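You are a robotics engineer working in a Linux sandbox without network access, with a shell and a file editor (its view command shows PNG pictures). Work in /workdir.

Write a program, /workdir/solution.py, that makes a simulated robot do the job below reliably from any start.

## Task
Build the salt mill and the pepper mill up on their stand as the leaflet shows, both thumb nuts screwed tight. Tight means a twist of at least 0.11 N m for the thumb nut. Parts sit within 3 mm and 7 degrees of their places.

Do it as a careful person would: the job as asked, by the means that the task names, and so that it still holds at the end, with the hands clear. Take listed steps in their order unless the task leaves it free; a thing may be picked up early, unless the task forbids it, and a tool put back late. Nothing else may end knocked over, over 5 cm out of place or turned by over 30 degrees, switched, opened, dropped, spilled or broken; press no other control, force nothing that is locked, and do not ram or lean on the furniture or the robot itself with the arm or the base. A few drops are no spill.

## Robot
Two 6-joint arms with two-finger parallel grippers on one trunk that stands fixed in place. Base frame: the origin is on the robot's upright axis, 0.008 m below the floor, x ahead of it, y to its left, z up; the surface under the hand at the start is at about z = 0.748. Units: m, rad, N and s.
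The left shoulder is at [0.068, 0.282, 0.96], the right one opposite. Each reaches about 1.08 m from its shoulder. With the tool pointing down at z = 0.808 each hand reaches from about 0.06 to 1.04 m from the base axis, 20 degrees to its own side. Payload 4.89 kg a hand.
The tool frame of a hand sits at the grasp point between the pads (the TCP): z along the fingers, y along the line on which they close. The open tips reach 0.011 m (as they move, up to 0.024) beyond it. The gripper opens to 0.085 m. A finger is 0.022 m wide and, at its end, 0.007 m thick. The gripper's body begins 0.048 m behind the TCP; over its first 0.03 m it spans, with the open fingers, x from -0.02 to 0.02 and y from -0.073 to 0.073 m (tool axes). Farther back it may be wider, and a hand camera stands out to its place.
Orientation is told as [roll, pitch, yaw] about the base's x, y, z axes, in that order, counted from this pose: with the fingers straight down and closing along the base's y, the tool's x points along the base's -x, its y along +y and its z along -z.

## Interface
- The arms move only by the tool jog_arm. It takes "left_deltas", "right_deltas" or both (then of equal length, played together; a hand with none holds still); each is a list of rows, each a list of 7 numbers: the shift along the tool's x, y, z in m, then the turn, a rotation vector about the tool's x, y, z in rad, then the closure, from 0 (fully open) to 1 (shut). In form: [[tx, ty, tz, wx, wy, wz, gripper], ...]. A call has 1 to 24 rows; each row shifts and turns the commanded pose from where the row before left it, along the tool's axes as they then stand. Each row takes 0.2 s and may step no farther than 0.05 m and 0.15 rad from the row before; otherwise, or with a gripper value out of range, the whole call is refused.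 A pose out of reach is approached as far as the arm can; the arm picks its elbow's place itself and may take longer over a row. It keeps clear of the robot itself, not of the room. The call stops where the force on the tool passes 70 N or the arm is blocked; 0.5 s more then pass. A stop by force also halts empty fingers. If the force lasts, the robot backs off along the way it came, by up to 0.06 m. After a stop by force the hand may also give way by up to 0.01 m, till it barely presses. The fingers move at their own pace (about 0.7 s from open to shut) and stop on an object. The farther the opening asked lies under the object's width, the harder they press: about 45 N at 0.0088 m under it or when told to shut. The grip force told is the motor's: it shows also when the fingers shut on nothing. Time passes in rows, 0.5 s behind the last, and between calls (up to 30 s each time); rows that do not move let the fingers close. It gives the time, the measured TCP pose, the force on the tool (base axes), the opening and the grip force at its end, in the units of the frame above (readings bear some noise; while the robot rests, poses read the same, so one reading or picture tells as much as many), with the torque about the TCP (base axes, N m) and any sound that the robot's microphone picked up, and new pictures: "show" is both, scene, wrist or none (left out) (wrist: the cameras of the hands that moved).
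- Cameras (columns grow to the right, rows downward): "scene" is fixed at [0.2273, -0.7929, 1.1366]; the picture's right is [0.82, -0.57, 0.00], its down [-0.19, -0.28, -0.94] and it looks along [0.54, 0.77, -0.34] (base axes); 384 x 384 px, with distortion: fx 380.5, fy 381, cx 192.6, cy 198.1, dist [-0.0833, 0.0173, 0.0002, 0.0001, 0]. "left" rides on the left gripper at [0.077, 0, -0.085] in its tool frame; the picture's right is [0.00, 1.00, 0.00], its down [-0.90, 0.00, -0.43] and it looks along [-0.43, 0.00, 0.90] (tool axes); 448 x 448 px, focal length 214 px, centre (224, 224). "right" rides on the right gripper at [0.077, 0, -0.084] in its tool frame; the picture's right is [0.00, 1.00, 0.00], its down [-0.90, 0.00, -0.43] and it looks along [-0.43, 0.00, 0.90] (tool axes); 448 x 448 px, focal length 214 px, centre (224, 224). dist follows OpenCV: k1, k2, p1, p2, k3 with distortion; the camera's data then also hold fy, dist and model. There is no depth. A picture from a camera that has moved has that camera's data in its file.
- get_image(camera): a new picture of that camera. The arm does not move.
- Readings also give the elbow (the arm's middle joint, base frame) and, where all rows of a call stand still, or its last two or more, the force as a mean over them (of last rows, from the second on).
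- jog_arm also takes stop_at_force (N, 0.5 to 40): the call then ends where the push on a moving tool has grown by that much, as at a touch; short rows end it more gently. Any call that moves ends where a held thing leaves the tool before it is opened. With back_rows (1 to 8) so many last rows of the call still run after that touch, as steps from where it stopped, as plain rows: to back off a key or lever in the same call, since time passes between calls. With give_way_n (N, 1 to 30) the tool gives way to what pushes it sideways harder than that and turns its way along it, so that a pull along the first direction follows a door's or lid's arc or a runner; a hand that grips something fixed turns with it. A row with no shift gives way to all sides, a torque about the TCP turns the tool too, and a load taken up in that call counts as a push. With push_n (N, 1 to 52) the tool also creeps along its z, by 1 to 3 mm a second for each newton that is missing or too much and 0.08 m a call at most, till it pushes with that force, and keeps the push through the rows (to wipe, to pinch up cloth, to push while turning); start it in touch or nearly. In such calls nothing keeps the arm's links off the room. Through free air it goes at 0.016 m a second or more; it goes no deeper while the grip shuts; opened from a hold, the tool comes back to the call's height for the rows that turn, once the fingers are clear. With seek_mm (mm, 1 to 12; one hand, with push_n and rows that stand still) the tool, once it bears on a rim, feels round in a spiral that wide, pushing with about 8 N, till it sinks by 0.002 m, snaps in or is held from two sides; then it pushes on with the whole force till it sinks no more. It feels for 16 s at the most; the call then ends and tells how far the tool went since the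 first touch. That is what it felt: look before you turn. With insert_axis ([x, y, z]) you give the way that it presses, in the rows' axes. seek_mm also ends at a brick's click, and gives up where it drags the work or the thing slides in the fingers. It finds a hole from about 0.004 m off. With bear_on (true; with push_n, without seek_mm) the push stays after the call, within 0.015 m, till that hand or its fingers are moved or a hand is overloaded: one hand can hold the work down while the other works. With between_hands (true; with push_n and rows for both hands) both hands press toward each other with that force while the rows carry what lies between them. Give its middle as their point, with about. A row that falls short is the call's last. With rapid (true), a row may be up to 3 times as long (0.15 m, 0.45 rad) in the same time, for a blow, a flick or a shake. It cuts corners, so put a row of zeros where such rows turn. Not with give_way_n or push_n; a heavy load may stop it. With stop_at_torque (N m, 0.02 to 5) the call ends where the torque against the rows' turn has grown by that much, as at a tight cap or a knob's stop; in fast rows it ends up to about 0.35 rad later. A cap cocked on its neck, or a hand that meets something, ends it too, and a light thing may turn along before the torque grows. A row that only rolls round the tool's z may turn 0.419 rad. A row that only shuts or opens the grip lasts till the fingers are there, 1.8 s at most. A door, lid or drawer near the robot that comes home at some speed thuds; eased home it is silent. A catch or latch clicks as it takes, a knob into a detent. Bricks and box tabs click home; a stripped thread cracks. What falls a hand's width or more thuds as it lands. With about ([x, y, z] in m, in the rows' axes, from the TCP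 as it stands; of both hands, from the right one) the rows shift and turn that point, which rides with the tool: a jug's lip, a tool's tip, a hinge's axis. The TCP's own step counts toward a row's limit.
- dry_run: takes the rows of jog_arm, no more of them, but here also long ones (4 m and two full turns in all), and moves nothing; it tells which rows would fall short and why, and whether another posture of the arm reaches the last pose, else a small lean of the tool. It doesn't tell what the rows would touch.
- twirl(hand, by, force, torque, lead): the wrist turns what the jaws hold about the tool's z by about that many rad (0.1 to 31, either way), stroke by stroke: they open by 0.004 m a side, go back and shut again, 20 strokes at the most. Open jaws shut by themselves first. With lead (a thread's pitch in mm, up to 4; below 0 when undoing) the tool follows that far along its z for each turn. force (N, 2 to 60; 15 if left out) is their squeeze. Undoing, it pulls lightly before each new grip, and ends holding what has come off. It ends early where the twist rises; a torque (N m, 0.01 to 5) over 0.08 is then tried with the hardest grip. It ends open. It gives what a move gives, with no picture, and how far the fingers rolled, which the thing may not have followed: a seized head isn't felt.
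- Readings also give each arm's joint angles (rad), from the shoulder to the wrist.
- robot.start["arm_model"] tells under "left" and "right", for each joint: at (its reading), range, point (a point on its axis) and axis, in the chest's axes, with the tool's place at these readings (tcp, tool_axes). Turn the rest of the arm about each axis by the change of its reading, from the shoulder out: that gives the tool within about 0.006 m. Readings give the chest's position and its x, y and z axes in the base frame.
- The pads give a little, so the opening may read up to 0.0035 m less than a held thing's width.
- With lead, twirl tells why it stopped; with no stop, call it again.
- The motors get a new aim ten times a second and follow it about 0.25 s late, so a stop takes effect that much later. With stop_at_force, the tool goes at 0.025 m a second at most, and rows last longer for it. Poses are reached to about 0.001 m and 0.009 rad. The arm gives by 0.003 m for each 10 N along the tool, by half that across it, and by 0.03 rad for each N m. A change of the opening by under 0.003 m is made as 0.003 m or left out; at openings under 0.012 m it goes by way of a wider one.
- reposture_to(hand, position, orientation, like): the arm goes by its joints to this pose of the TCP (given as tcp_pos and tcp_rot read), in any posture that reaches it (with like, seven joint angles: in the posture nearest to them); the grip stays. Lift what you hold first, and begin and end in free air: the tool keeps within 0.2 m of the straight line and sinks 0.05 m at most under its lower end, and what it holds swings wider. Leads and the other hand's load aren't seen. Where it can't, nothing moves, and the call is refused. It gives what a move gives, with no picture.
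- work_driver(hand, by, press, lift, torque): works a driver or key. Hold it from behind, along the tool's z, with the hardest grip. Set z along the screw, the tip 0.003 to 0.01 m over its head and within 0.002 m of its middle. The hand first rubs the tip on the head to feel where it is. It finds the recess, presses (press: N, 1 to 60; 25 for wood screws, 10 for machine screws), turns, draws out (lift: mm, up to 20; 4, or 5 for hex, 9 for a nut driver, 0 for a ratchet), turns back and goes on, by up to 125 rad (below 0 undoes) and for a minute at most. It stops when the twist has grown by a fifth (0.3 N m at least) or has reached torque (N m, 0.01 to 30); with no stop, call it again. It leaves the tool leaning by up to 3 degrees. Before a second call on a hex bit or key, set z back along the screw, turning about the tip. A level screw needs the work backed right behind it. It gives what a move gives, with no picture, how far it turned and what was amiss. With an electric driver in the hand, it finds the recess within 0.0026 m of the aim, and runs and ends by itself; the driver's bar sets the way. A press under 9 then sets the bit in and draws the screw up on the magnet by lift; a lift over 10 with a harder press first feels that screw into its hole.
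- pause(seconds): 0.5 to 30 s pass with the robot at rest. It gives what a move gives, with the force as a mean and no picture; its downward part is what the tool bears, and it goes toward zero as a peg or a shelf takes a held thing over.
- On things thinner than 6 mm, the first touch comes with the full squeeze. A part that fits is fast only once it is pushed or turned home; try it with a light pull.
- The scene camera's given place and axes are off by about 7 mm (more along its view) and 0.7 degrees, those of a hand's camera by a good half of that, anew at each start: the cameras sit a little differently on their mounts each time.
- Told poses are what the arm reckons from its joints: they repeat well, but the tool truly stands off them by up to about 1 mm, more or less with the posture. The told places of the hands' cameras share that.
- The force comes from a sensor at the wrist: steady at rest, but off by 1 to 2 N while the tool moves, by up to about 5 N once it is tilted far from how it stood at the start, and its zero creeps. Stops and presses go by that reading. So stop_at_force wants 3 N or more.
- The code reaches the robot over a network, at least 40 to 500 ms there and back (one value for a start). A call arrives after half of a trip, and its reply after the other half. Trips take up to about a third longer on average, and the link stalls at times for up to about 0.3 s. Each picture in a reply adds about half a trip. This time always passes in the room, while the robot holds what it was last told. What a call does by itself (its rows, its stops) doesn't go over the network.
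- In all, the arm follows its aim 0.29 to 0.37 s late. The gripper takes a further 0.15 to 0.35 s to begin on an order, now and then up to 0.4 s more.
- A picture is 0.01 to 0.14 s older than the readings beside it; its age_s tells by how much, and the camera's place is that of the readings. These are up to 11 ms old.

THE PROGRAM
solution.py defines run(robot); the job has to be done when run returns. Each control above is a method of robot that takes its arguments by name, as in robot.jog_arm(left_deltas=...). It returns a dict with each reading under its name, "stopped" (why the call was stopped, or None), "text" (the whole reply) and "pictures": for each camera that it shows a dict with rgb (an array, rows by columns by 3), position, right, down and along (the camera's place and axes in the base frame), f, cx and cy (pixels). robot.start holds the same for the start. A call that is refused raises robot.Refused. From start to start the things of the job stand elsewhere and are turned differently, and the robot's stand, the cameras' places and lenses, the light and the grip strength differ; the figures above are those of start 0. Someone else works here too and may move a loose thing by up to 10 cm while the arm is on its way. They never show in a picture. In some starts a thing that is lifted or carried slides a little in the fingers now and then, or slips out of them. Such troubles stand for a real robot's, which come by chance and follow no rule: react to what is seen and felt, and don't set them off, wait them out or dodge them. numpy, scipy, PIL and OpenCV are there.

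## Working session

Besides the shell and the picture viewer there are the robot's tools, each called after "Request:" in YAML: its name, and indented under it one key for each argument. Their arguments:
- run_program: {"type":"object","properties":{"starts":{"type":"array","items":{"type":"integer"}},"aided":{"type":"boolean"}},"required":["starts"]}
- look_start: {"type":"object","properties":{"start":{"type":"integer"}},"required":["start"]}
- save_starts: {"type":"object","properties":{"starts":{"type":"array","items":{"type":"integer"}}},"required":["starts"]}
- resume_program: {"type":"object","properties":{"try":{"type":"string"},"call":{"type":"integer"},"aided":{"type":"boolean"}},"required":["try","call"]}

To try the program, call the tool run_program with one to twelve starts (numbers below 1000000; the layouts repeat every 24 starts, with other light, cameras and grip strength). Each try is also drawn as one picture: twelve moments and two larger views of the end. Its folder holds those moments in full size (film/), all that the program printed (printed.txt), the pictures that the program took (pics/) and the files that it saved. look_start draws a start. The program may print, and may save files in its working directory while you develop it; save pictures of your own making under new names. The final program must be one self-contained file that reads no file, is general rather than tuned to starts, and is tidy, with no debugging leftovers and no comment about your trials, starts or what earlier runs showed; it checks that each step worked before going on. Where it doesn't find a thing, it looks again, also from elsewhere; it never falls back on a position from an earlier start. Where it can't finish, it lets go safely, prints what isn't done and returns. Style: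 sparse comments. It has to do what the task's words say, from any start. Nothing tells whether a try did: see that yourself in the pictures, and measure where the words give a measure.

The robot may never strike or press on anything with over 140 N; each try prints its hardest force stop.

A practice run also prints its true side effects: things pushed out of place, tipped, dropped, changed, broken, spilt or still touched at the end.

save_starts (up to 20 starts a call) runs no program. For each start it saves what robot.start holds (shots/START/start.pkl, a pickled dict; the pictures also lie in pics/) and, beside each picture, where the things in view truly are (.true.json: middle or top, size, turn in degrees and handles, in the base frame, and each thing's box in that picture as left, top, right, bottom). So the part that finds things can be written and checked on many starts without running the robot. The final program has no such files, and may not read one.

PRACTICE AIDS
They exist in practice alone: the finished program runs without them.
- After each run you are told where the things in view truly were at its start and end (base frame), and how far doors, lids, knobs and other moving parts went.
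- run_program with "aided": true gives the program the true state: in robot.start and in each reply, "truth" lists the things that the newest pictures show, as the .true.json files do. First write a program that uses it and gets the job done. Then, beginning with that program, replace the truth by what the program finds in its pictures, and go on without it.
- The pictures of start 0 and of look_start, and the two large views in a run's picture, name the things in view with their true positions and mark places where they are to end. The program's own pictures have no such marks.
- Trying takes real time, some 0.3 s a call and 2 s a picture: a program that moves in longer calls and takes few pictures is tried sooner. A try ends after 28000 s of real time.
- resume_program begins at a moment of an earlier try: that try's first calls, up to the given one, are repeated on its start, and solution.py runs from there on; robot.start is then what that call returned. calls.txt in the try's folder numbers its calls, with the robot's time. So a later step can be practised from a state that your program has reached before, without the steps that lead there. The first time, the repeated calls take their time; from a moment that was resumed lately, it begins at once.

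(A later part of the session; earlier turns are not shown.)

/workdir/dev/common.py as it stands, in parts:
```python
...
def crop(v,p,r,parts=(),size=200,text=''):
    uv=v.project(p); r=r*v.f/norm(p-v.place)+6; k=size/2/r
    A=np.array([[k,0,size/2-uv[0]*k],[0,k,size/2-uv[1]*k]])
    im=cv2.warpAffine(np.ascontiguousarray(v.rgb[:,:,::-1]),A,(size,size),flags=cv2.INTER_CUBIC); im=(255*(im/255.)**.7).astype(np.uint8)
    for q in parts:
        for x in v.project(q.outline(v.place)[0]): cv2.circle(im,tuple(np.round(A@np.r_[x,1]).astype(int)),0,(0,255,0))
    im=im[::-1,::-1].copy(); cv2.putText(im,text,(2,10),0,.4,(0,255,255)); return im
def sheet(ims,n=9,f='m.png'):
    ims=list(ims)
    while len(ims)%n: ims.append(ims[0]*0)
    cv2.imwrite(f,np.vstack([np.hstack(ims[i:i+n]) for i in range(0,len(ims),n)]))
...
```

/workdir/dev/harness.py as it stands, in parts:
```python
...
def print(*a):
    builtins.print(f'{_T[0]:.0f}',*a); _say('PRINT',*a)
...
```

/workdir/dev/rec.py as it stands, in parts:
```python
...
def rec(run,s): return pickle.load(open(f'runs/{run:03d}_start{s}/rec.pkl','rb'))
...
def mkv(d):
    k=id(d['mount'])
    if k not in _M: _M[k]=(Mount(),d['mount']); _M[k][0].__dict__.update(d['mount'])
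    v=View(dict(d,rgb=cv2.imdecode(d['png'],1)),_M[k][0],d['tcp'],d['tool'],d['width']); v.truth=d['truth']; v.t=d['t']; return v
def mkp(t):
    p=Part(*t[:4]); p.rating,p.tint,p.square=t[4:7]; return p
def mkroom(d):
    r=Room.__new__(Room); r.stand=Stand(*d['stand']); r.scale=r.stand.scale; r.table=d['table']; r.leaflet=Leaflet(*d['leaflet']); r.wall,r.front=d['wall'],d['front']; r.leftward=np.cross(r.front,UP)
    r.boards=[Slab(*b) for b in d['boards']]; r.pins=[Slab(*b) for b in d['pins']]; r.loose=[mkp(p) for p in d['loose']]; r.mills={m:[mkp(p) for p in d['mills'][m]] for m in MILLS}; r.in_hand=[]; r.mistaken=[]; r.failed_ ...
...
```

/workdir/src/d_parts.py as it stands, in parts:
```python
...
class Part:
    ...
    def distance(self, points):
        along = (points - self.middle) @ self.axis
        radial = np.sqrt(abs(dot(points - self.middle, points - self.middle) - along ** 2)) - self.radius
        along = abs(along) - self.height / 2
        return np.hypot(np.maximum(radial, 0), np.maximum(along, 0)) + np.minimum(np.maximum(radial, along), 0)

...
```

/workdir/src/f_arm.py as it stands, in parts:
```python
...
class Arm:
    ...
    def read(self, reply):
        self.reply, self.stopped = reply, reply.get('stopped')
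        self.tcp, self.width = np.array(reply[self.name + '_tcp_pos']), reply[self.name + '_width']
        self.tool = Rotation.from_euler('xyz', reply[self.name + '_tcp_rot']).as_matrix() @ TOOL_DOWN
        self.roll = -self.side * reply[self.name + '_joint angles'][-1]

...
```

Request:
run_program:
  starts: [107,108,109,110,111,112,113,114,115,116,117,118]

```text
start 107: the program ran to its end; ended at 1589 s after 584 calls; force stops 0; side effects: none; picture: runs/024_start107/film.png
truly, at the start (base frame, m): slate mill stand middle [0.705, -0.056, 0.756], turned -108.0 degrees; white burr shaft middle [0.855, 0.155, 0.826], turned -102.0 degrees; white burr ring middle [0.66, -0.284, 0.765], turned -102.0 degrees; coil spring middle [0.797, 0.112, 0.766], turned 16.0 degrees; red bush middle [0.906, 0.106, 0.748], turned 84.0 degrees; pale mill body middle [0.985, 0.188, 0.766], turned 73.0 degrees; black shaft guide middle [0.682, 0.33, 0.757], turned -49.0 degrees; pale mill head middle [0.602, -0.227, 0.772], turned 91.0 degrees; grey burr shaft middle [0.746, -0.304, 0.826], turned -102.0 degrees; grey burr ring middle [0.813, 0.232, 0.765], turned -9.0 degrees; coil spring middle [0.844, -0.069, 0.753], turned -146.0 degrees; red bush middle [0.619, -0.446, 0.748], turned 102.0 degrees; dark mill body middle [0.467, -0.236, 0.766], turned -108.0 degrees; black shaft guide middle [0.717, -0.404, 0.762], turned 44.0 degrees; dark mill head middle [0.922, 0.304, 0.76], turned 72.0 degrees; thumb nut middle [0.599, 0.006, 0.751], turned -170.0 degrees
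truly, at the end (base frame, m): slate mill stand middle [0.705, -0.056, 0.756], turned -108.0 degrees; pale mill body middle [0.721, -0.003, 0.811], turned 16.0 degrees; pale mill head middle [0.722, -0.005, 0.874], turned 106.0 degrees; grey burr shaft middle [0.688, -0.106, 0.834], turned -113.0 degrees; grey burr ring middle [0.688, -0.106, 0.772], turned -25.0 degrees; dark mill body middle [0.689, -0.106, 0.811], turned -117.0 degrees; dark mill head middle [0.688, -0.106, 0.874], turned 46.0 degrees; thumb nut middle [0.721, -0.005, 0.902], turned 88.0 degrees; thumb nut middle [0.688, -0.106, 0.902], turned -63.0 degrees
228 pepper shaft: the shaft slipped out of the fingers
903 pepper guide: the guide slipped out of the fingers
1589 Both mills are built and their nuts are tight.

start 108: the program ran to its end; ended at 1341 s after 444 calls; force stops 0; side effects: none; picture: runs/024_start108/film.png
truly, at the start (base frame, m): slate mill stand middle [0.714, -0.064, 0.758], turned 164.0 degrees; white burr shaft middle [0.85, 0.154, 0.829], turned -94.0 degrees; white burr ring middle [0.698, -0.314, 0.766], turned -87.0 degrees; coil spring middle [0.843, -0.169, 0.755], turned 92.0 degrees; red bush middle [0.811, 0.372, 0.749], turned -35.0 degrees; pale mill body middle [0.831, 0.091, 0.802], turned -154.0 degrees; black shaft guide middle [0.68, 0.341, 0.751], turned -51.0 degrees; pale mill head middle [0.804, -0.467, 0.762], turned -137.0 degrees; grey burr shaft middle [0.786, -0.311, 0.829], turned -87.0 degrees; grey burr ring middle [0.805, 0.218, 0.766], turned 107.0 degrees; coil spring middle [0.725, -0.25, 0.767], turned 26.0 degrees; red bush middle [0.818, -0.237, 0.762], turned -40.0 degrees; dark mill body middle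 [0.756, -0.39, 0.802], turned -174.0 degrees; black shaft guide middle [0.664, -0.199, 0.759], turned 20.0 degrees; dark mill head middle [0.66, 0.125, 0.774], turned -26.0 degrees; thumb nut middle [0.917, 0.257, 0.753], turned 149.0 degrees
truly, at the end (base frame, m): slate mill stand middle [0.714, -0.064, 0.758], turned 164.0 degrees; pale mill body middle [0.767, -0.08, 0.813], turned -165.0 degrees; pale mill head middle [0.766, -0.079, 0.877], turned -117.0 degrees; grey burr shaft middle [0.662, -0.049, 0.836], turned -113.0 degrees; dark mill body middle [0.662, -0.048, 0.813], turned -143.0 degrees; dark mill head middle [0.662, -0.049, 0.877], turned -39.0 degrees; thumb nut middle [0.766, -0.079, 0.905], turned -16.0 degrees; thumb nut middle [0.662, -0.049, 0.905], turned -151.0 degrees
1341 Both mills are built and their nuts are tight.

start 109: the program ran to its end; ended at 1342 s after 501 calls; force stops 0; side effects: none; picture: runs/024_start109/film.png
truly, at the start (base frame, m): slate mill stand middle [0.648, 0.226, 0.762], turned -85.0 degrees; white burr shaft middle [0.675, 0.527, 0.831], turned -76.0 degrees; white burr ring middle [0.72, 0.036, 0.771], turned -90.0 degrees; coil spring middle [0.757, 0.574, 0.76], turned -159.0 degrees; red bush middle [0.475, 0.175, 0.754], turned -101.0 degrees; pale mill body middle [0.615, 0.607, 0.805], turned 47.0 degrees; black shaft guide middle [0.443, 0.526, 0.756], turned 37.0 degrees; pale mill head middle [0.794, 0.14, 0.773], turned 53.0 degrees; grey burr shaft middle [0.786, 0.018, 0.831], turned -79.0 degrees; grey burr ring middle [0.592, 0.504, 0.771], turned -76.0 degrees; coil spring middle [0.558, -0.045, 0.76], turned -114.0 degrees; red bush middle [0.782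, 0.371, 0.754], turned -37.0 degrees; dark mill body middle [0.874, -0.136, 0.773], turned -137.0 degrees; black shaft guide middle [0.753, -0.065, 0.768], turned -36.0 degrees; dark mill head middle [0.513, 0.255, 0.766], turned -32.0 degrees; thumb nut middle [0.702, 0.425, 0.77], turned 88.0 degrees
truly, at the end (base frame, m): slate mill stand middle [0.648, 0.226, 0.762], turned -85.0 degrees; white burr ring middle [0.645, 0.279, 0.778], turned -120.0 degrees; pale mill body middle [0.644, 0.28, 0.816], turned 18.0 degrees; pale mill head middle [0.644, 0.279, 0.879], turned 121.0 degrees; dark mill body middle [0.654, 0.175, 0.816], turned 91.0 degrees; dark mill head middle [0.653, 0.174, 0.879], turned -32.0 degrees; thumb nut middle [0.653, 0.174, 0.906], turned -175.0 degrees; thumb nut middle [0.644, 0.279, 0.906], turned 28.0 degrees; left mill board middle [0.594, 0.517, 0.759], turned -76.0 degrees
906 salt nut: the nut slipped out of the fingers
1342 Both mills are built and their nuts are tight.

start 110: the program ran to its end; ended at 1260 s after 496 calls; force stops 0; side effects: none; picture: runs/024_start110/film.png
truly, at the start (base frame, m): slate mill stand middle [0.653, -0.004, 0.756], turned 73.0 degrees; white burr shaft middle [0.79, 0.232, 0.822], turned -96.0 degrees; white burr ring middle [0.656, -0.237, 0.765], turned 83.0 degrees; coil spring middle [0.618, 0.151, 0.766], turned -162.0 degrees; red bush middle [0.772, -0.024, 0.749], turned -8.0 degrees; pale mill body middle [0.895, 0.299, 0.786], turned 101.0 degrees; black shaft guide middle [0.709, 0.392, 0.751], turned -172.0 degrees; pale mill head middle [0.641, -0.416, 0.767], turned 37.0 degrees; grey burr shaft middle [0.75, -0.276, 0.822], turned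 -90.0 degrees; grey burr ring middle [0.708, 0.238, 0.765], turned -96.0 degrees; red bush middle [0.79, -0.085, 0.749], turned 26.0 degrees; dark mill body middle [0.729, -0.376, 0.797], turned -126.0 degrees; black shaft guide middle [0.547, -0.222, 0.757], turned -178.0 degrees; dark mill head middle [0.817, 0.077, 0.76], turned 7.0 degrees; thumb nut middle [0.835, 0.145, 0.752], turned -144.0 degrees; thumb nut middle [0.609, -0.292, 0.764], turned 101.0 degrees
truly, at the end (base frame, m): slate mill stand middle [0.653, -0.004, 0.756], turned 73.0 degrees; white burr ring middle [0.638, -0.052, 0.771], turned 169.0 degrees; pale mill body middle [0.638, -0.052, 0.808], turned 77.0 degrees; pale mill head middle [0.638, -0.052, 0.868], turned 76.0 degrees; dark mill body middle [0.668, 0.046, 0.808], turned -95.0 degrees; dark mill head middle [0.667, 0.045, 0.868], turned 7.0 degrees; thumb nut middle [0.638, -0.052, 0.893], turned 98.0 degrees; thumb nut middle [0.667, 0.044, 0.893], turned 33.0 degrees
427 pepper bush: the bush is not where it was seen
757 salt head: the head slipped out of the fingers
1260 Both mills are built and their nuts are tight.

start 111: the program ran to its end; ended at 1340 s after 537 calls; force stops 0; side effects: none; picture: runs/024_start111/film.png
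truly, at the start (base frame, m): slate mill stand middle [0.673, 0.102, 0.743], turned -147.0 degrees; white burr shaft middle [0.704, 0.327, 0.808], turned -91.0 degrees; white burr ring middle [0.662, -0.128, 0.751], turned -86.0 degrees; coil spring middle [0.74, 0.404, 0.752], turned -20.0 degrees; red bush middle [0.554, 0.242, 0.747], turned -67.0 degrees; pale mill body middle [0.524, 0.428, 0.783], turned 106.0 degrees; black shaft guide middle [0.792, 0.369, 0.737], turned 163.0 degrees; pale mill head middle [0.652, -0.061, 0.758], turned 111.0 degrees; grey burr shaft middle [0.742, -0.124, 0.808], turned -86.0 degrees; grey burr ring middle [0.58, 0.318, 0.751], turned -95.0 degrees; coil spring middle [0.607, -0.159, 0.752], turned -54.0 degrees; red bush middle [0.651, -0.279, 0.735], turned 173.0 degrees; dark mill body middle [0.828, -0.256, 0.753], turned 61.0 degrees; black shaft guide middle [0.57, -0.053, 0.748], turned -131.0 degrees; dark mill head middle [0.619, 0.529, 0.747], turned 113.0 degrees; thumb nut middle [0.669, 0.2, 0.739], turned -142.0 degrees
truly, at the end (base frame, m): slate mill stand middle [0.673, 0.102, 0.743], turned -147.0 degrees; pale mill body middle [0.714, 0.129, 0.793], turned 61.0 degrees; pale mill head middle [0.713, 0.129, 0.852], turned 126.0 degrees; dark mill body middle [0.632, 0.076, 0.793], turned 32.0 degrees; dark mill head middle [0.631, 0.075, 0.852], turned 70.0 degrees; thumb nut middle [0.714, 0.129, 0.877], turned -104.0 degrees; thumb nut middle [0.632, 0.075, 0.877], turned -23.0 degrees; left mill board middle [0.628, 0.339, 0.74], turned -91.0 degrees
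441 salt body: the body slipped out of the fingers
491 salt body: the body slipped out of the fingers
1340 Both mills are built and their nuts are tight.

start 112: the program ran to its end; ended at 1313 s after 523 calls; force stops 0; side effects: none; picture: runs/024_start112/film.png
truly, at the start (base frame, m): slate mill stand middle [0.729, -0.006, 0.759], turned 74.0 degrees; white burr shaft middle [0.85, 0.214, 0.822], turned -103.0 degrees; white burr ring middle [0.655, -0.225, 0.767], turned -12.0 degrees; coil spring middle [0.582, 0.013, 0.756], turned -1.0 degrees; red bush middle [0.712, 0.127, 0.751], turned -94.0 degrees; pale mill body middle [0.834, 0.019, 0.768], turned -167.0 degrees; black shaft guide middle [0.951, 0.271, 0.753], turned -23.0 degrees; pale mill head middle [0.638, -0.402, 0.762], turned -23.0 degrees; grey burr shaft middle [0.726, -0.287, 0.822], turned -114.0 degrees; grey burr ring middle [0.773, 0.229, 0.767], turned -103.0 degrees; coil spring middle [0.517, -0.262, 0.751], turned 69.0 degrees; red bush middle [0.798, -0.067, 0.751], turned 121.0 degrees; dark mill body middle [0.776, -0.399, 0.768], turned 65.0 degrees; black shaft guide middle [0.533, -0.217, 0.753], turned 6.0 degrees; dark mill head middle [0.65, 0.364, 0.762], turned -7.0 degrees; thumb nut middle [0.662, 0.276, 0.755], turned 23.0 degrees
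truly, at the end (base frame, m): slate mill stand middle [0.729, -0.006, 0.759], turned 74.0 degrees; pale mill body middle [0.717, -0.052, 0.808], turned -104.0 degrees; pale mill head middle [0.715, -0.052, 0.866], turned 8.0 degrees; dark mill body middle [0.742, 0.041, 0.808], turned 30.0 degrees; dark mill head middle [0.742, 0.041, 0.866], turned -52.0 degrees; thumb nut middle [0.742, 0.04, 0.89], turned -54.0 degrees; thumb nut middle [0.716, -0.052, 0.89], turned 35.0 degrees
304 salt spring: the spring is not where it was seen
1313 Both mills are built and their nuts are tight.

start 113: the program ran to its end; ended at 1129 s after 427 calls; force stops 0; side effects: none; picture: runs/024_start113/film.png
truly, at the start (base frame, m): slate mill stand middle [0.674, -0.078, 0.763], turned 153.0 degrees; white burr shaft middle [0.727, 0.142, 0.829], turned -90.0 degrees; white burr ring middle [0.61, -0.332, 0.771], turned 121.0 degrees; coil spring middle [0.793, 0.113, 0.76], turned -64.0 degrees; red bush middle [0.54, 0.302, 0.755], turned -91.0 degrees; pale mill body middle [0.743, 0.322, 0.773], turned -4.0 degrees; black shaft guide middle [0.572, 0.228, 0.769], turned 82.0 degrees; pale mill head middle [0.58, -0.228, 0.778], turned -132.0 degrees; grey burr shaft middle [0.721, -0.331, 0.829], turned -92.0 degrees; grey burr ring middle [0.664, 0.107, 0.771], turned -60.0 degrees; coil spring middle [0.676, -0.474, 0.76], turned 37.0 degrees; red bush middle [0.766, -0.484, 0.755], turned -80.0 degrees; dark mill body middle [0.696, -0.26, 0.804], turned -77.0 degrees; black shaft guide middle [0.526, -0.378, 0.769], turned -172.0 degrees; dark mill head middle [0.509, 0.204, 0.767], turned -178.0 degrees; thumb nut middle [0.508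, -0.075, 0.759], turned -83.0 degrees
truly, at the end (base frame, m): slate mill stand middle [0.674, -0.078, 0.763], turned 153.0 degrees; white burr shaft middle [0.719, -0.101, 0.836], turned -125.0 degrees; pale mill body middle [0.719, -0.101, 0.815], turned -14.0 degrees; black shaft guide middle [0.72, -0.101, 0.859], turned 67.0 degrees; pale mill head middle [0.72, -0.101, 0.875], turned -117.0 degrees; grey burr shaft middle [0.63, -0.055, 0.836], turned -35.0 degrees; grey burr ring middle [0.629, -0.055, 0.778], turned -74.0 degrees; dark mill body middle [0.629, -0.055, 0.815], turned -61.0 degrees; dark mill head middle [0.63, -0.055, 0.875], turned 152.0 degrees; thumb nut middle [0.719, -0.101, 0.901], turned -49.0 degrees; thumb nut middle [0.63, -0.055, 0.901], turned 117.0 degrees; right mill board middle [0.643, -0.338, 0.76], turned -92.0 degrees
1129 Both mills are built and their nuts are tight.

start 114: the program ran to its end; ended at 1794 s after 636 calls; force stops 0; side effects: none; picture: runs/024_start114/film.png
truly, at the start (base frame, m): slate mill stand middle [0.695, -0.071, 0.758], turned -166.0 degrees; white burr shaft middle [0.746, 0.219, 0.825], turned -81.0 degrees; white burr ring middle [0.726, -0.28, 0.766], turned -154.0 degrees; coil spring middle [0.79, 0.262, 0.75], turned -78.0 degrees; red bush middle [0.504, -0.072, 0.75], turned 180.0 degrees; pale mill body middle [0.829, 0.275, 0.787], turned 111.0 degrees; black shaft guide middle [0.716, 0.384, 0.752], turned 9.0 degrees; pale mill head middle [0.602, -0.374, 0.761], turned 129.0 degrees; grey burr shaft middle [0.816, -0.256, 0.825], turned -81.0 degrees; grey burr ring middle [0.664, 0.203, 0.766], turned -81.0 degrees; coil spring middle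 [0.778, 0.073, 0.755], turned 176.0 degrees; red bush middle [0.498, -0.287, 0.75], turned -35.0 degrees; dark mill body middle [0.932, -0.345, 0.769], turned -107.0 degrees; black shaft guide middle [0.67, -0.201, 0.763], turned -99.0 degrees; dark mill head middle [0.518, 0.309, 0.768], turned 56.0 degrees; thumb nut middle [0.608, 0.056, 0.753], turned -175.0 degrees
truly, at the end (base frame, m): slate mill stand middle [0.695, -0.071, 0.758], turned -166.0 degrees; white burr ring middle [0.745, -0.058, 0.773], turned -111.0 degrees; pale mill body middle [0.745, -0.057, 0.81], turned 96.0 degrees; pale mill head middle [0.744, -0.058, 0.871], turned 160.0 degrees; dark mill body middle [0.646, -0.083, 0.81], turned 69.0 degrees; dark mill head middle [0.645, -0.082, 0.871], turned 26.0 degrees; thumb nut middle [0.745, -0.058, 0.897], turned 103.0 degrees; thumb nut middle [0.646, -0.083, 0.897], turned -40.0 degrees
296 salt ring: the ring slipped out of the fingers
1794 Both mills are built and their nuts are tight.

start 115: the program ran to its end; ended at 1413 s after 523 calls; force stops 0; side effects: none; picture: runs/024_start115/film.png
truly, at the start (base frame, m): slate mill stand middle [0.768, -0.06, 0.752], turned -95.0 degrees; white burr shaft middle [0.856, 0.185, 0.825], turned -99.0 degrees; white burr ring middle [0.709, -0.277, 0.761], turned 6.0 degrees; coil spring middle [0.672, 0.216, 0.762], turned 174.0 degrees; red bush middle [0.667, 0.104, 0.756], turned 74.0 degrees; pale mill body middle [0.869, 0.305, 0.797], turned -102.0 degrees; black shaft guide middle [0.802, 0.108, 0.758], turned -138.0 degrees; pale mill head middle [0.728, -0.469, 0.756], turned 109.0 degrees; grey burr shaft middle [0.834, -0.305,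 0.825], turned -95.0 degrees; grey burr ring middle [0.77, 0.221, 0.761], turned 97.0 degrees; coil spring middle [0.897, -0.238, 0.743], turned 87.0 degrees; red bush middle [0.802, -0.458, 0.746], turned 174.0 degrees; dark mill body middle [0.803, -0.248, 0.797], turned 85.0 degrees; black shaft guide middle [0.601, -0.355, 0.748], turned 68.0 degrees; dark mill head middle [0.651, 0.002, 0.756], turned -80.0 degrees; thumb nut middle [0.768, 0.279, 0.76], turned 67.0 degrees
truly, at the end (base frame, m): slate mill stand middle [0.768, -0.06, 0.752], turned -95.0 degrees; white burr ring middle [0.772, -0.005, 0.768], turned 21.0 degrees; pale mill body middle [0.772, -0.006, 0.809], turned -132.0 degrees; pale mill head middle [0.772, -0.005, 0.875], turned 140.0 degrees; grey burr shaft middle [0.764, -0.115, 0.832], turned -101.0 degrees; dark mill body middle [0.763, -0.115, 0.809], turned 102.0 degrees; dark mill head middle [0.764, -0.116, 0.875], turned -95.0 degrees; thumb nut middle [0.772, -0.005, 0.903], turned -73.0 degrees; thumb nut middle [0.764, -0.115, 0.903], turned -13.0 degrees
926 salt nut: the fingers met something on their way to the nut
1190 pepper nut: the fingers met something on their way to the nut
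1413 Both mills are built and their nuts are tight.

start 116: the program ran to its end; ended at 1697 s after 683 calls; force stops 0; side effects: none; picture: runs/024_start116/film.png
truly, at the start (base frame, m): slate mill stand middle [0.636, -0.057, 0.761], turned -80.0 degrees; white burr shaft middle [0.699, 0.199, 0.833], turned -90.0 degrees; white burr ring middle [0.658, -0.286, 0.77], turned -92.0 degrees; coil spring middle [0.76, -0.079, 0.759], turned -109.0 degrees; red bush middle [0.507, -0.029, 0.753], turned 71.0 degrees; pale mill body middle [0.544, 0.185, 0.806], turned 70.0 degrees; black shaft guide middle [0.478, 0.311, 0.762], turned 142.0 degrees; pale mill head middle [0.484, -0.386, 0.766], turned -57.0 degrees; grey burr shaft middle [0.76, -0.293, 0.833], turned -86.0 degrees; grey burr ring middle [0.628, 0.229, 0.77], turned 97.0 degrees; coil spring middle [0.712, -0.233, 0.771], turned -164.0 degrees; red bush middle [0.627, -0.227, 0.766], turned -25.0 degrees; dark mill body middle [0.593, -0.367, 0.806], turned 178.0 degrees; black shaft guide middle [0.479, -0.301, 0.755], turned 167.0 degrees; dark mill head middle [0.46, 0.235, 0.771], turned 143.0 degrees; thumb nut middle [0.774, 0.328, 0.757], turned -162.0 degrees
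truly, at the end (base frame, m): slate mill stand middle [0.636, -0.057, 0.761], turned -80.0 degrees; pale mill body middle [0.626, -0.004, 0.817], turned 56.0 degrees; pale mill head middle [0.626, -0.004, 0.882], turned -10.0 degrees; dark mill body middle [0.646, -0.111, 0.817], turned -149.0 degrees; dark mill head middle [0.645, -0.111, 0.882], turned 114.0 degrees; thumb nut middle [0.645, -0.111, 0.91], turned 14.0 degrees; thumb nut middle [0.626, -0.003, 0.91], turned -7.0 degrees; left mill board middle [0.615, 0.209, 0.758], turned -90.0 degrees
216 salt ring: the ring slipped out of the fingers
1223 pepper nut: the nut slipped out of the fingers
1339 pepper nut: the nut slipped out of the fingers
1697 Both mills are built and their nuts are tight.

start 117: the program ran to its end; ended at 979 s after 479 calls; force stops 0; side effects: none; picture: runs/024_start117/film.png
truly, at the start (base frame, m): slate mill stand middle [0.684, 0.076, 0.749], turned -88.0 degrees; white burr shaft middle [0.758, 0.336, 0.816], turned -89.0 degrees; white burr ring middle [0.69, -0.132, 0.757], turned 172.0 degrees; coil spring middle [0.806, 0.324, 0.746], turned 93.0 degrees; red bush middle [0.792, 0.472, 0.744], turned -1.0 degrees; pale mill body middle [0.864, 0.394, 0.759], turned 90.0 degrees; black shaft guide middle [0.534, 0.397, 0.743], turned 175.0 degrees; pale mill head middle [0.618, -0.206, 0.764], turned 159.0 degrees; grey burr shaft middle [0.76, -0.167, 0.816], turned -90.0 degrees; grey burr ring middle [0.666, 0.359, 0.757], turned 13.0 degrees; coil spring middle [0.774, 0.212, 0.746], turned 14.0 degrees; red bush middle [0.552, 0.129, 0.741], turned 29.0 degrees; dark mill body middle [0.793, 0.015, 0.779], turned 121.0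 degrees; black shaft guide middle [0.52, 0.066, 0.743], turned 37.0 degrees; dark mill head middle [0.695, 0.242, 0.764], turned -178.0 degrees; thumb nut middle [0.837, 0.456, 0.745], turned 38.0 degrees
truly, at the end (base frame, m): slate mill stand middle [0.684, 0.076, 0.749], turned -88.0 degrees; white burr shaft middle [0.682, 0.127, 0.823], turned -88.0 degrees; white burr ring middle [0.682, 0.127, 0.764], turned -169.0 degrees; coil spring middle [0.686, 0.025, 0.785], turned 103.0 degrees; red bush middle [0.634, 0.193, 0.744], turned -85.0 degrees; pale mill body middle [0.864, 0.394, 0.759], turned 90.0 degrees; black shaft guide middle [0.534, 0.397, 0.743], turned 175.0 degrees; pale mill head middle [0.618, -0.206, 0.764], turned 159.0 degrees; grey burr shaft middle [0.686, 0.025, 0.823], turned -88.0 degrees; grey burr ring middle [0.686, 0.025, 0.764], turned 118.0 degrees; coil spring middle [0.683, 0.127, 0.785], turned 14.0 degrees; red bush middle [0.682, 0.128, 0.801], turned -77.0 degrees; dark mill body middle [0.793, 0.015, 0.779], turned 121.0 degrees; black shaft guide middle [0.52, 0.066, 0.743], turned 37.0 degrees; dark mill head middle [0.695, 0.242, 0.764], turned -178.0 degrees; thumb nut middle [0.822, -0.07, 0.745], turned -53.0 degrees
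460 pepper bush: the bush slipped out of the fingers
507 pepper bush: no hand can get at the bush
527 pepper bush: no hand can get at the bush
546 pepper bush: no hand can get at the bush
566 pepper bush: no hand can get at the bush
586 pepper bush: what looked like a bush cannot be picked up
716 pepper bush: a bush was not found
752 pepper bush: no hand can get at the bush
772 pepper bush: no hand can get at the bush
794 pepper bush: no hand can get at the bush
816 pepper bush: no hand can get at the bush
838 pepper bush: what looked like a bush cannot be picked up
973 pepper bush: a bush was not found
973 Trouble: the bush of the pepper mill could not be fitted
979 Not done: pepper bush, salt body, pepper body, salt guide, pepper guide, salt head, pepper head, salt nut, pepper nut

start 118: the program ran to its end; ended at 1224 s after 424 calls; force stops 0; side effects: none; picture: runs/024_start118/film.png
truly, at the start (base frame, m): slate mill stand middle [0.794, -0.051, 0.757], turned 147.0 degrees; white burr shaft middle [0.889, 0.144, 0.825], turned -105.0 degrees; white burr ring middle [0.71, -0.277, 0.765], turned -31.0 degrees; coil spring middle [0.756, 0.204, 0.766], turned 143.0 degrees; red bush middle [0.863, 0.345, 0.749], turned 71.0 degrees; pale mill body middle [0.984, 0.281, 0.787], turned 118.0 degrees; black shaft guide middle [0.739, 0.275, 0.763], turned -72.0 degrees; pale mill head middle [0.664, -0.45, 0.761], turned 105.0 degrees; grey burr shaft middle [0.768, -0.32, 0.825], turned -105.0 degrees; grey burr ring middle [0.824, 0.179, 0.765], turned 77.0 degrees; coil spring middle [0.713, -0.167, 0.754], turned -76.0 degrees; red bush middle [0.544, -0.016, 0.749], turned -112.0 degrees; dark mill body middle [0.814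, -0.445, 0.787], turned 144.0 degrees; black shaft guide middle [0.557, -0.355, 0.763], turned 43.0 degrees; dark mill head middle [0.677, 0.295, 0.761], turned 172.0 degrees; thumb nut middle [0.905, 0.299, 0.753], turned -15.0 degrees
truly, at the end (base frame, m): slate mill stand middle [0.794, -0.051, 0.757], turned 147.0 degrees; pale mill body middle [0.837, -0.079, 0.81], turned 163.0 degrees; pale mill head middle [0.837, -0.079, 0.872], turned 135.0 degrees; dark mill body middle [0.751, -0.022, 0.81], turned 174.0 degrees; dark mill head middle [0.751, -0.023, 0.872], turned 142.0 degrees; thumb nut middle [0.751, -0.022, 0.898], turned -141.0 degrees; thumb nut middle [0.838, -0.079, 0.898], turned -29.0 degrees
1224 Both mills are built and their nuts are tight.
```

```bash
cd /workdir && export OMP_NUM_THREADS=1 && awk '/FIT bush pepper/{f=1} f' runs/024_start117/log.txt | cut -c1-200 | head -30; cat > dev/b117.py <<'E'
exec(open('dev/rec.py').read())
R=rec(24,117); ims=[]
E=[r for r in R if r[0]=='examine' and r[1]=='bush' and len(r[2])==4 and abs(r[5][1][0]-.634)<.01]
for r in E[:2]:
    V=[mkv(x) for x in r[2]]; p=mkp(r[5]); room=mkroom(r[4])
    print(p.middle*1e3,p.axis,p.rating, room.table,[(b.top*1e3,np.degrees(b.yaw),b.distance(p.middle)) for b in room.boards],room.stand.top*1e3,room.stand.distance(p.middle))
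    ims+=[crop(v,p.middle,.06,[p],280) for v in V]
sheet(ims,4)
E
python3 dev/b117.py
```

```text
422 FIT bush pepper call 203
429   examine 2 bush[792.1 472.  743.6] tilt90 r0.59 b-0.80 
433   examine 3 bush[792.1 472.  743.6] tilt90 r0.72 b-0.47 
442   examine 4 bush[792.3 472.  743.6] tilt90 r0.67 b-0.64 
442   pick left lean 1.2 tilt 0.37 merit 0.38 held [ 1.   0.  22.7]
457   gripped w -0.4
457   put_down
460   STOP 221 stopped in row 11 (left hand): the held thing left the tool; the commanded pose is now the measured one
460 PRINT pepper bush: the bush slipped out of the fingers
463 FIT bush pepper call 223
473   cand bush 3 [((634, 193), 0.76), ((725, 184), 0.15), ((680, 182), 0.15), ((735, 226), 0.12)]
481   examine 2 bush[634.9 192.9 743.6] tilt90 r0.87 b-0.40 
487   examine 3 bush[634.7 193.  743.6] tilt90 r0.81 b-0.22 
487 FIT bush pepper call 235
495   examine 2 bush[634.4 193.  743.6] tilt90 r0.80 b-0.43 
503   examine 3 bush[634.3 193.1 743.6] tilt90 r0.79 b-0.22 
507   examine 4 bush[634.4 193.2 743.6] tilt90 r0.78 b-0.39 
507 PRINT pepper bush: no hand can get at the bush
507 FIT bush pepper call 244
515   examine 2 bush[634.5 193.  743.6] tilt90 r0.86 b-0.49 
523   examine 3 bush[634.4 193.  743.6] tilt90 r0.82 b-0.33 
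527   examine 4 bush[634.5 193.1 743.6] tilt90 r0.78 b-0.48 
527 PRINT pepper bush: no hand can get at the bush
527 FIT bush pepper call 253
534   examine 2 bush[634.4 192.9 743.6] tilt90 r0.85 b-0.40 
542   examine 3 bush[634.4 193.1 743.6] tilt90 r0.82 b-0.26 
546   examine 4 bush[634.4 193.1 743.6] tilt90 r0.79 b-0.42 
546 PRINT pepper bush: no hand can get at the bush
546 FIT bush pepper call 262
554   examine 2 bush[634.6 193.1 743.6] tilt90 r0.85 b-0.40 
[634.4  193.15 743.61] [-1.  -0.1  0. ] 0.7843280282266287 0.7350114725833127 [(array([ 681.53, -177.13,  746.82]), np.float64(90.35207586028251), np.float64(0.25711772025308033)), (array([678.76, 344.72, 746.82]), np.float64(90.63190594947355), np.float64(0.037631427222137664))] [684.37  76.76 755.94] 0.019817468812947422
[634.47 193.11 743.61] [-1.   -0.09  0.  ] 0.7835690568372208 0.7350114725833127 [(array([ 681.53, -177.13,  746.82]), np.float64(90.35207586028251), np.float64(0.2570775115419046)), (array([678.76, 344.72, 746.82]), np.float64(90.63190594947355), np.float64(0.03767198379726841))] [684.37  76.76 755.94] 0.019774958455518618
```

View /workdir/m.png

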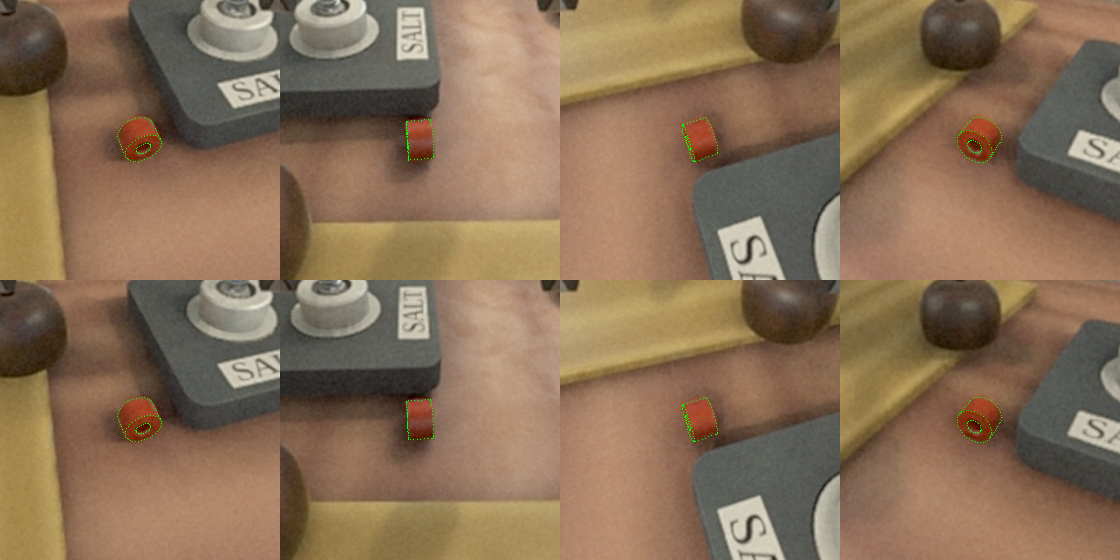

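```bash
cd /workdir && ls dev; cat dev/ed.py; ls dev/*res* 2>/dev/null && cat dev/*res*.py | head -40; cat dev/mock2.py
```

```text
a_search.py
a_search2.py
b117.py
b97.py
base0.py
cal0.py
closeups.py
collect1.py
common.py
e1.py
ed.py
fit_fingers.py
fit_prof.py
h100.py
h100b.py
harness.py
ln1.py
ln2.py
load.py
m1.py
m2.py
m3.py
mc.py
mech.py
mini.py
mk.sh
mock.py
mock2.py
q.py
rec.py
reg.py
st1.py
st2.py
st22.py
st3.py
sv.py
t_cal.py
t_close.py
t_room.py
t_search.py
tq.py
v3.py
x1.py
x2.py
x3.py
x4.py
x5.py
x6.py
x7.py
x8.py
def sub(f,a,b,n=1):
    import glob
    f=glob.glob(f'/workdir/src/{f}_*.py')[0] if len(f)==1 else f
    s=open(f).read(); assert a in s,('missing',a[:60]); open(f,'w').write(s.replace(a,b) if n==0 else s.replace(a,b,n))
def span(f,a,z,b):
    import glob
    f=glob.glob(f'/workdir/src/{f}_*.py')[0] if len(f)==1 else f
    s=open(f).read(); i=s.index(a); j=s.index(z,i+1) if z else len(s); open(f,'w').write(s[:i]+b+s[j:])
# planner-only replay on surveyed rooms of real runs: mock2.py run:start[:kind:tilt] ...
src=open('dev/mock.py').read(); exec(open('dev/rec.py').read()); exec(src[src.index('class Mock'):src.index('for s in map(int')])
start={k:v for k,v in pickle.load(open('shots/0/start.pkl','rb')).items() if k!='pictures'}
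for a in sys.argv[1:]:
    a=a.split(':'); f=f'data/room{a[0]}_{a[1]}.pk'
    if not os.path.exists(f):
        R=rec(int(a[0]),int(a[1])); d=[r for r in R if r[0]=='fit'][0][4]; V=[mkv(x) for x in [r for r in R if r[0]=='candidates'][0][2]]
        n=Room(V,mkroom(d).stand); d['wall'],d['front']=n.wall,n.front; pickle.dump(d,open(f,'wb')); del R,V
    room=mkroom(pickle.load(open(f,'rb'))); job=Job(Mock(start)); job.room=room; out=[]; t0=time.time(); rng=np.random.default_rng(int(a[1]))
    for p in room.loose:
        p.rating=1
        if len(a)>2 and p.kind==a[2]:
            t=np.radians(float(a[3])); p.axis=heading(rng.uniform(0,6.3))*np.sin(t)+UP*np.cos(t); p.square=None
            S=free_spots(room,job.arms,[p]); p.middle=S[rng.integers(len(S))]+UP*p.shape.rest_height(p.axis)*p.scale
    align_to_fingers=lambda v:0; T=room.tiles(room.stand.top,.53,.04); n=len(job.scan(T[abs((T-room.stand.top)@room.front)<.3],job.first_look(0)))
    examine=fake; Part.rate=lambda p,v:p; Job.feel_square=lambda j,arm,*x:setattr(arm.held,'square',np.array([0,1.,0])); Job.seek=lambda *x:False
    try: job.build()
    except Trouble as e: print('FAIL',e)
    print(':'.join(a),n,round(job.robot.t),round(time.time()-t0),f'side{(room.wall-room.stand.top)@room.leftward:.2f}',' '.join(o for o in out if o[3].isdigit()),flush=True)
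```

```bash
cd /workdir && cat dev/mock.py; ls data | head -60 | tr '\n' ' '; head -30 dev/x8.py; cat dev/tq.py | head -30
```

```text
exec(open('dev/common.py').read())
class Mock:
    class Refused(Exception): pass
    def __init__(s,start):
        s.start=start; s.p={h:np.array(start[h+'_tcp_pos']) for h in HANDS}; s.R={h:aimed(0) for h in HANDS}; s.w={h:.0853 for h in HANDS}; s.t=0; s.hold=0
    def jog_arm(s,**k):
        h='left' if 'left_deltas' in k else 'right'; a=job.arms[HANDS.index(h)]; rows=k[h+'_deltas']; assert 0<len(rows)<=24
        for r in rows:
            assert norm(np.array(r[:3]))<=.05 and norm(np.array(r[3:6]))<=.15 and 0<=r[6]<=1,r
            s.p[h]=s.p[h]+s.R[h]@r[:3]; s.R[h]=s.R[h]@turn(r[3:6]); s.t+=max(.2,norm(np.array(r[:3]))/.025*('stop_at_force' in k))
            if not a.reaches(s.p[h][None],s.R[h][None])[0]: 
                e=a.links(s.p[h][None],s.R[h][None])[0][0,3]-a.shoulder; s.bad=getattr(s,'bad',set())|{(round(float(norm(e)),2),round(float(a.rolls(s.p[h],s.R[h])))//3)}
        s.w[h]=.0853*(1-r[6]) if r[6]<1 else s.hold; s.t+=.9
        return {h+'_tcp_pos':s.p[h],h+'_tcp_rot':Rotation.from_matrix(s.R[h]@TOOL_DOWN).as_euler('xyz'),h+'_width':s.w[h],h+'_joint angles':[-a.side*a.rolls(s.p[h],s.R[h])],'stopped':None}
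def pic(a):
    ax=a.tool@np.array([[0,1,0],[-.9,0,-.43],[-.43,0,.9]]).T
    return View(dict(rgb=np.zeros((448,448,3),np.uint8),f=213.5,cx=224,cy=224,position=a.tcp+a.tool@LENS,right=ax[:,0],down=ax[:,1],along=ax[:,2]),a.mount,a.tcp,a.tool,a.width)
Arm.picture=pic
_ex=examine; _pick=Job.pick
def pick(j,p,g): p.handled=1; j.robot.hold=g.width; out.append(f"{p.kind[:3]}{'' if p.upright else round(np.degrees(np.arccos(p.axis[2])))}{g.arm.name[0].upper()}{g.lean:g}"); _pick(j,p,g)
Job.pick=pick; Job.tighten=lambda j,a:None; Job.survey=lambda j,o:None; Job.check_hold=lambda *a:0; _fd=Arm.feel_down; Arm.feel_down=lambda a,st:_fd(a,st[:-1]+[(st[-1][0]+.004*(len(st)-1),.002)]) or len(st)>1; _rate=Part.rate
def fake(kind,views,spot,room,*a):
    p=min([p for p in room.loose if p.kind==kind],key=lambda p:norm(p.middle-spot)); q=Part(kind,p.middle,p.axis,p.scale); q.tint=p.tint; q.rating=1
    if getattr(p,'handled',0):
        q.axis=UP if q.axis[2]>.8 else unit(level(q.axis)); q.middle[2]=room.table+q.shape.rest_height(q.axis)*q.scale
    return q
for s in map(int,sys.argv[1:]):
    f=f'data/room{s}.pk'; examine=_ex; Part.rate=_rate
    if not os.path.exists(f):
        d,mk,st=setup(s); V=[mk(c) for c in d['survey']]; room=Room(V,st); room.boards=spot_boards(V,room.table,st)
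        for k in ('ring','body','head','guide','bush','shaft','nut','spring'): room.loose+=[p for p in room.candidates(k,V,room.tiles(st.top,.66,.04),5) if not room.taken(p)][:2]
        pickle.dump((room,{k:v for k,v in d['start'].items() if k!='pictures'}),open(f,'wb'))
    room,start=pickle.load(open(f,'rb')); job=Job(Mock(start)); job.room=room; job.active=job.arms[0]; out=[]; t0=time.time()
    for p in room.loose:
        p.square=heading(.3) if p.kind=='shaft' else None; p.misses=0; p.rating=1; p.orig=True; room.in_hand=[]; room.mistaken=[]; room.failed_grasps=[]
        if p.kind=='nut' and s in(15,22): p.axis=-UP
    align_to_fingers=lambda v:0; T=room.tiles(room.stand.top,.53,.04); n=len(job.scan(T[abs((T-room.stand.top)@room.front)<.3],job.first_look(0)))
    examine=fake; Part.rate=lambda p,v:p
    try: job.build()
    except Trouble as e: print('FAIL',e)
    print(s,n,round(job.robot.t),round(time.time()-t0),max(getattr(job.robot,'bad',[0])),' '.join(out),flush=True)
cal0.pk cal1.pk lean.pk lean78.pk room16_0.pk room17_27.pk room17_35.pk room17_37.pk room17_39.pk room18_28.pk room18_30.pk room18_31.pk room18_32.pk room18_33.pk room18_34.pk room18_38.pk room18_41.pk room18_47.pk room19_51.pk room19_63.pk room19_66.pk room21_78.pk room22_83.pk room22_92.pk s0.pkl s1.pkl s10.pkl s11.pkl s12.pkl s15.pkl s16.pkl s19.pkl s21.pkl s22.pkl s3.pkl s9.pkl search0.pk search1.pk exec(open('dev/rec.py').read())
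class Rb: start=pickle.load(open('shots/0/start.pkl','rb'))
room=mkroom(pickle.load(open('data/room17_35.pk','rb'))); job=Job(Rb); job.room=room
for p in room.loose:
    if p.kind=='body':
        print(p.middle,p.axis,p.rating,p.tint,'wall',(p.middle-room.wall)@room.front,'leaf',room.leaflet.distance(p.hull()).min())
room.loose=[p for p in room.loose if ORDER.index(p.kind)>=4]
p=max([p for p in room.loose if p.kind=='body'],key=lambda p:p.tint[0]); spots=free_spots(room,job.arms,[p])
G=grasps(room,job.arms,p,np.r_[LEANS,-LEANS[1:]]); print(sorted({(g.arm.name,g.lean) for g in G})); print([table_setting(room,g.arm,g.held,g.width,spots)[1] for g in G[:20]])
R=rec(17,35); V=[mkv(x) for x in [r for r in R if r[0]=='candidates'][0][2]]; P,im=planim(V,room.table+.02)
for b in room.boards+[room.stand,room.leaflet]: drawslab(P,im,b)
cv2.imwrite('m.png',np.ascontiguousarray(im[130:760,50:470].transpose(1,0,2)[::-1,::-1]))


def run(robot):
    arm=Arm(robot,'right')
    for nut in ([.751,-.047,.905],[.754,-.152,.905]):
        arm.closure=.6; p=np.array(nut)+UP*.0205
        arm.go(p+UP*.04,aimed(0),1.05); arm.trim(p+UP*.04,aimed(0)); arm.lower(p[2],.01); arm.trim(p,aimed(0)); arm.open_to(0)
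        def show(tag):
            r=robot.jog_arm(right_deltas=[[0]*6+[1]]*2,show='wrist'); arm.read(r)
            t=min([t for t in r['truth'] if 'nut' in t['name']],key=lambda t:norm(np.array(t['centre'])-nut))
            print(tag,'yaw',r['right_tcp_rot'][2],'torque',r['right_torque'][2],{k:v for k,v in t.items() if 'turn' in k or 'yaw' in k})
            return abs(r['right_torque'][2])
        show('gripped')
        for i in range(8):
            arm.jog([[0,0,0,0,0,.02]])
            if show(i)>.16: break
        arm.open_to(.04); arm.shift(UP*.05)
```

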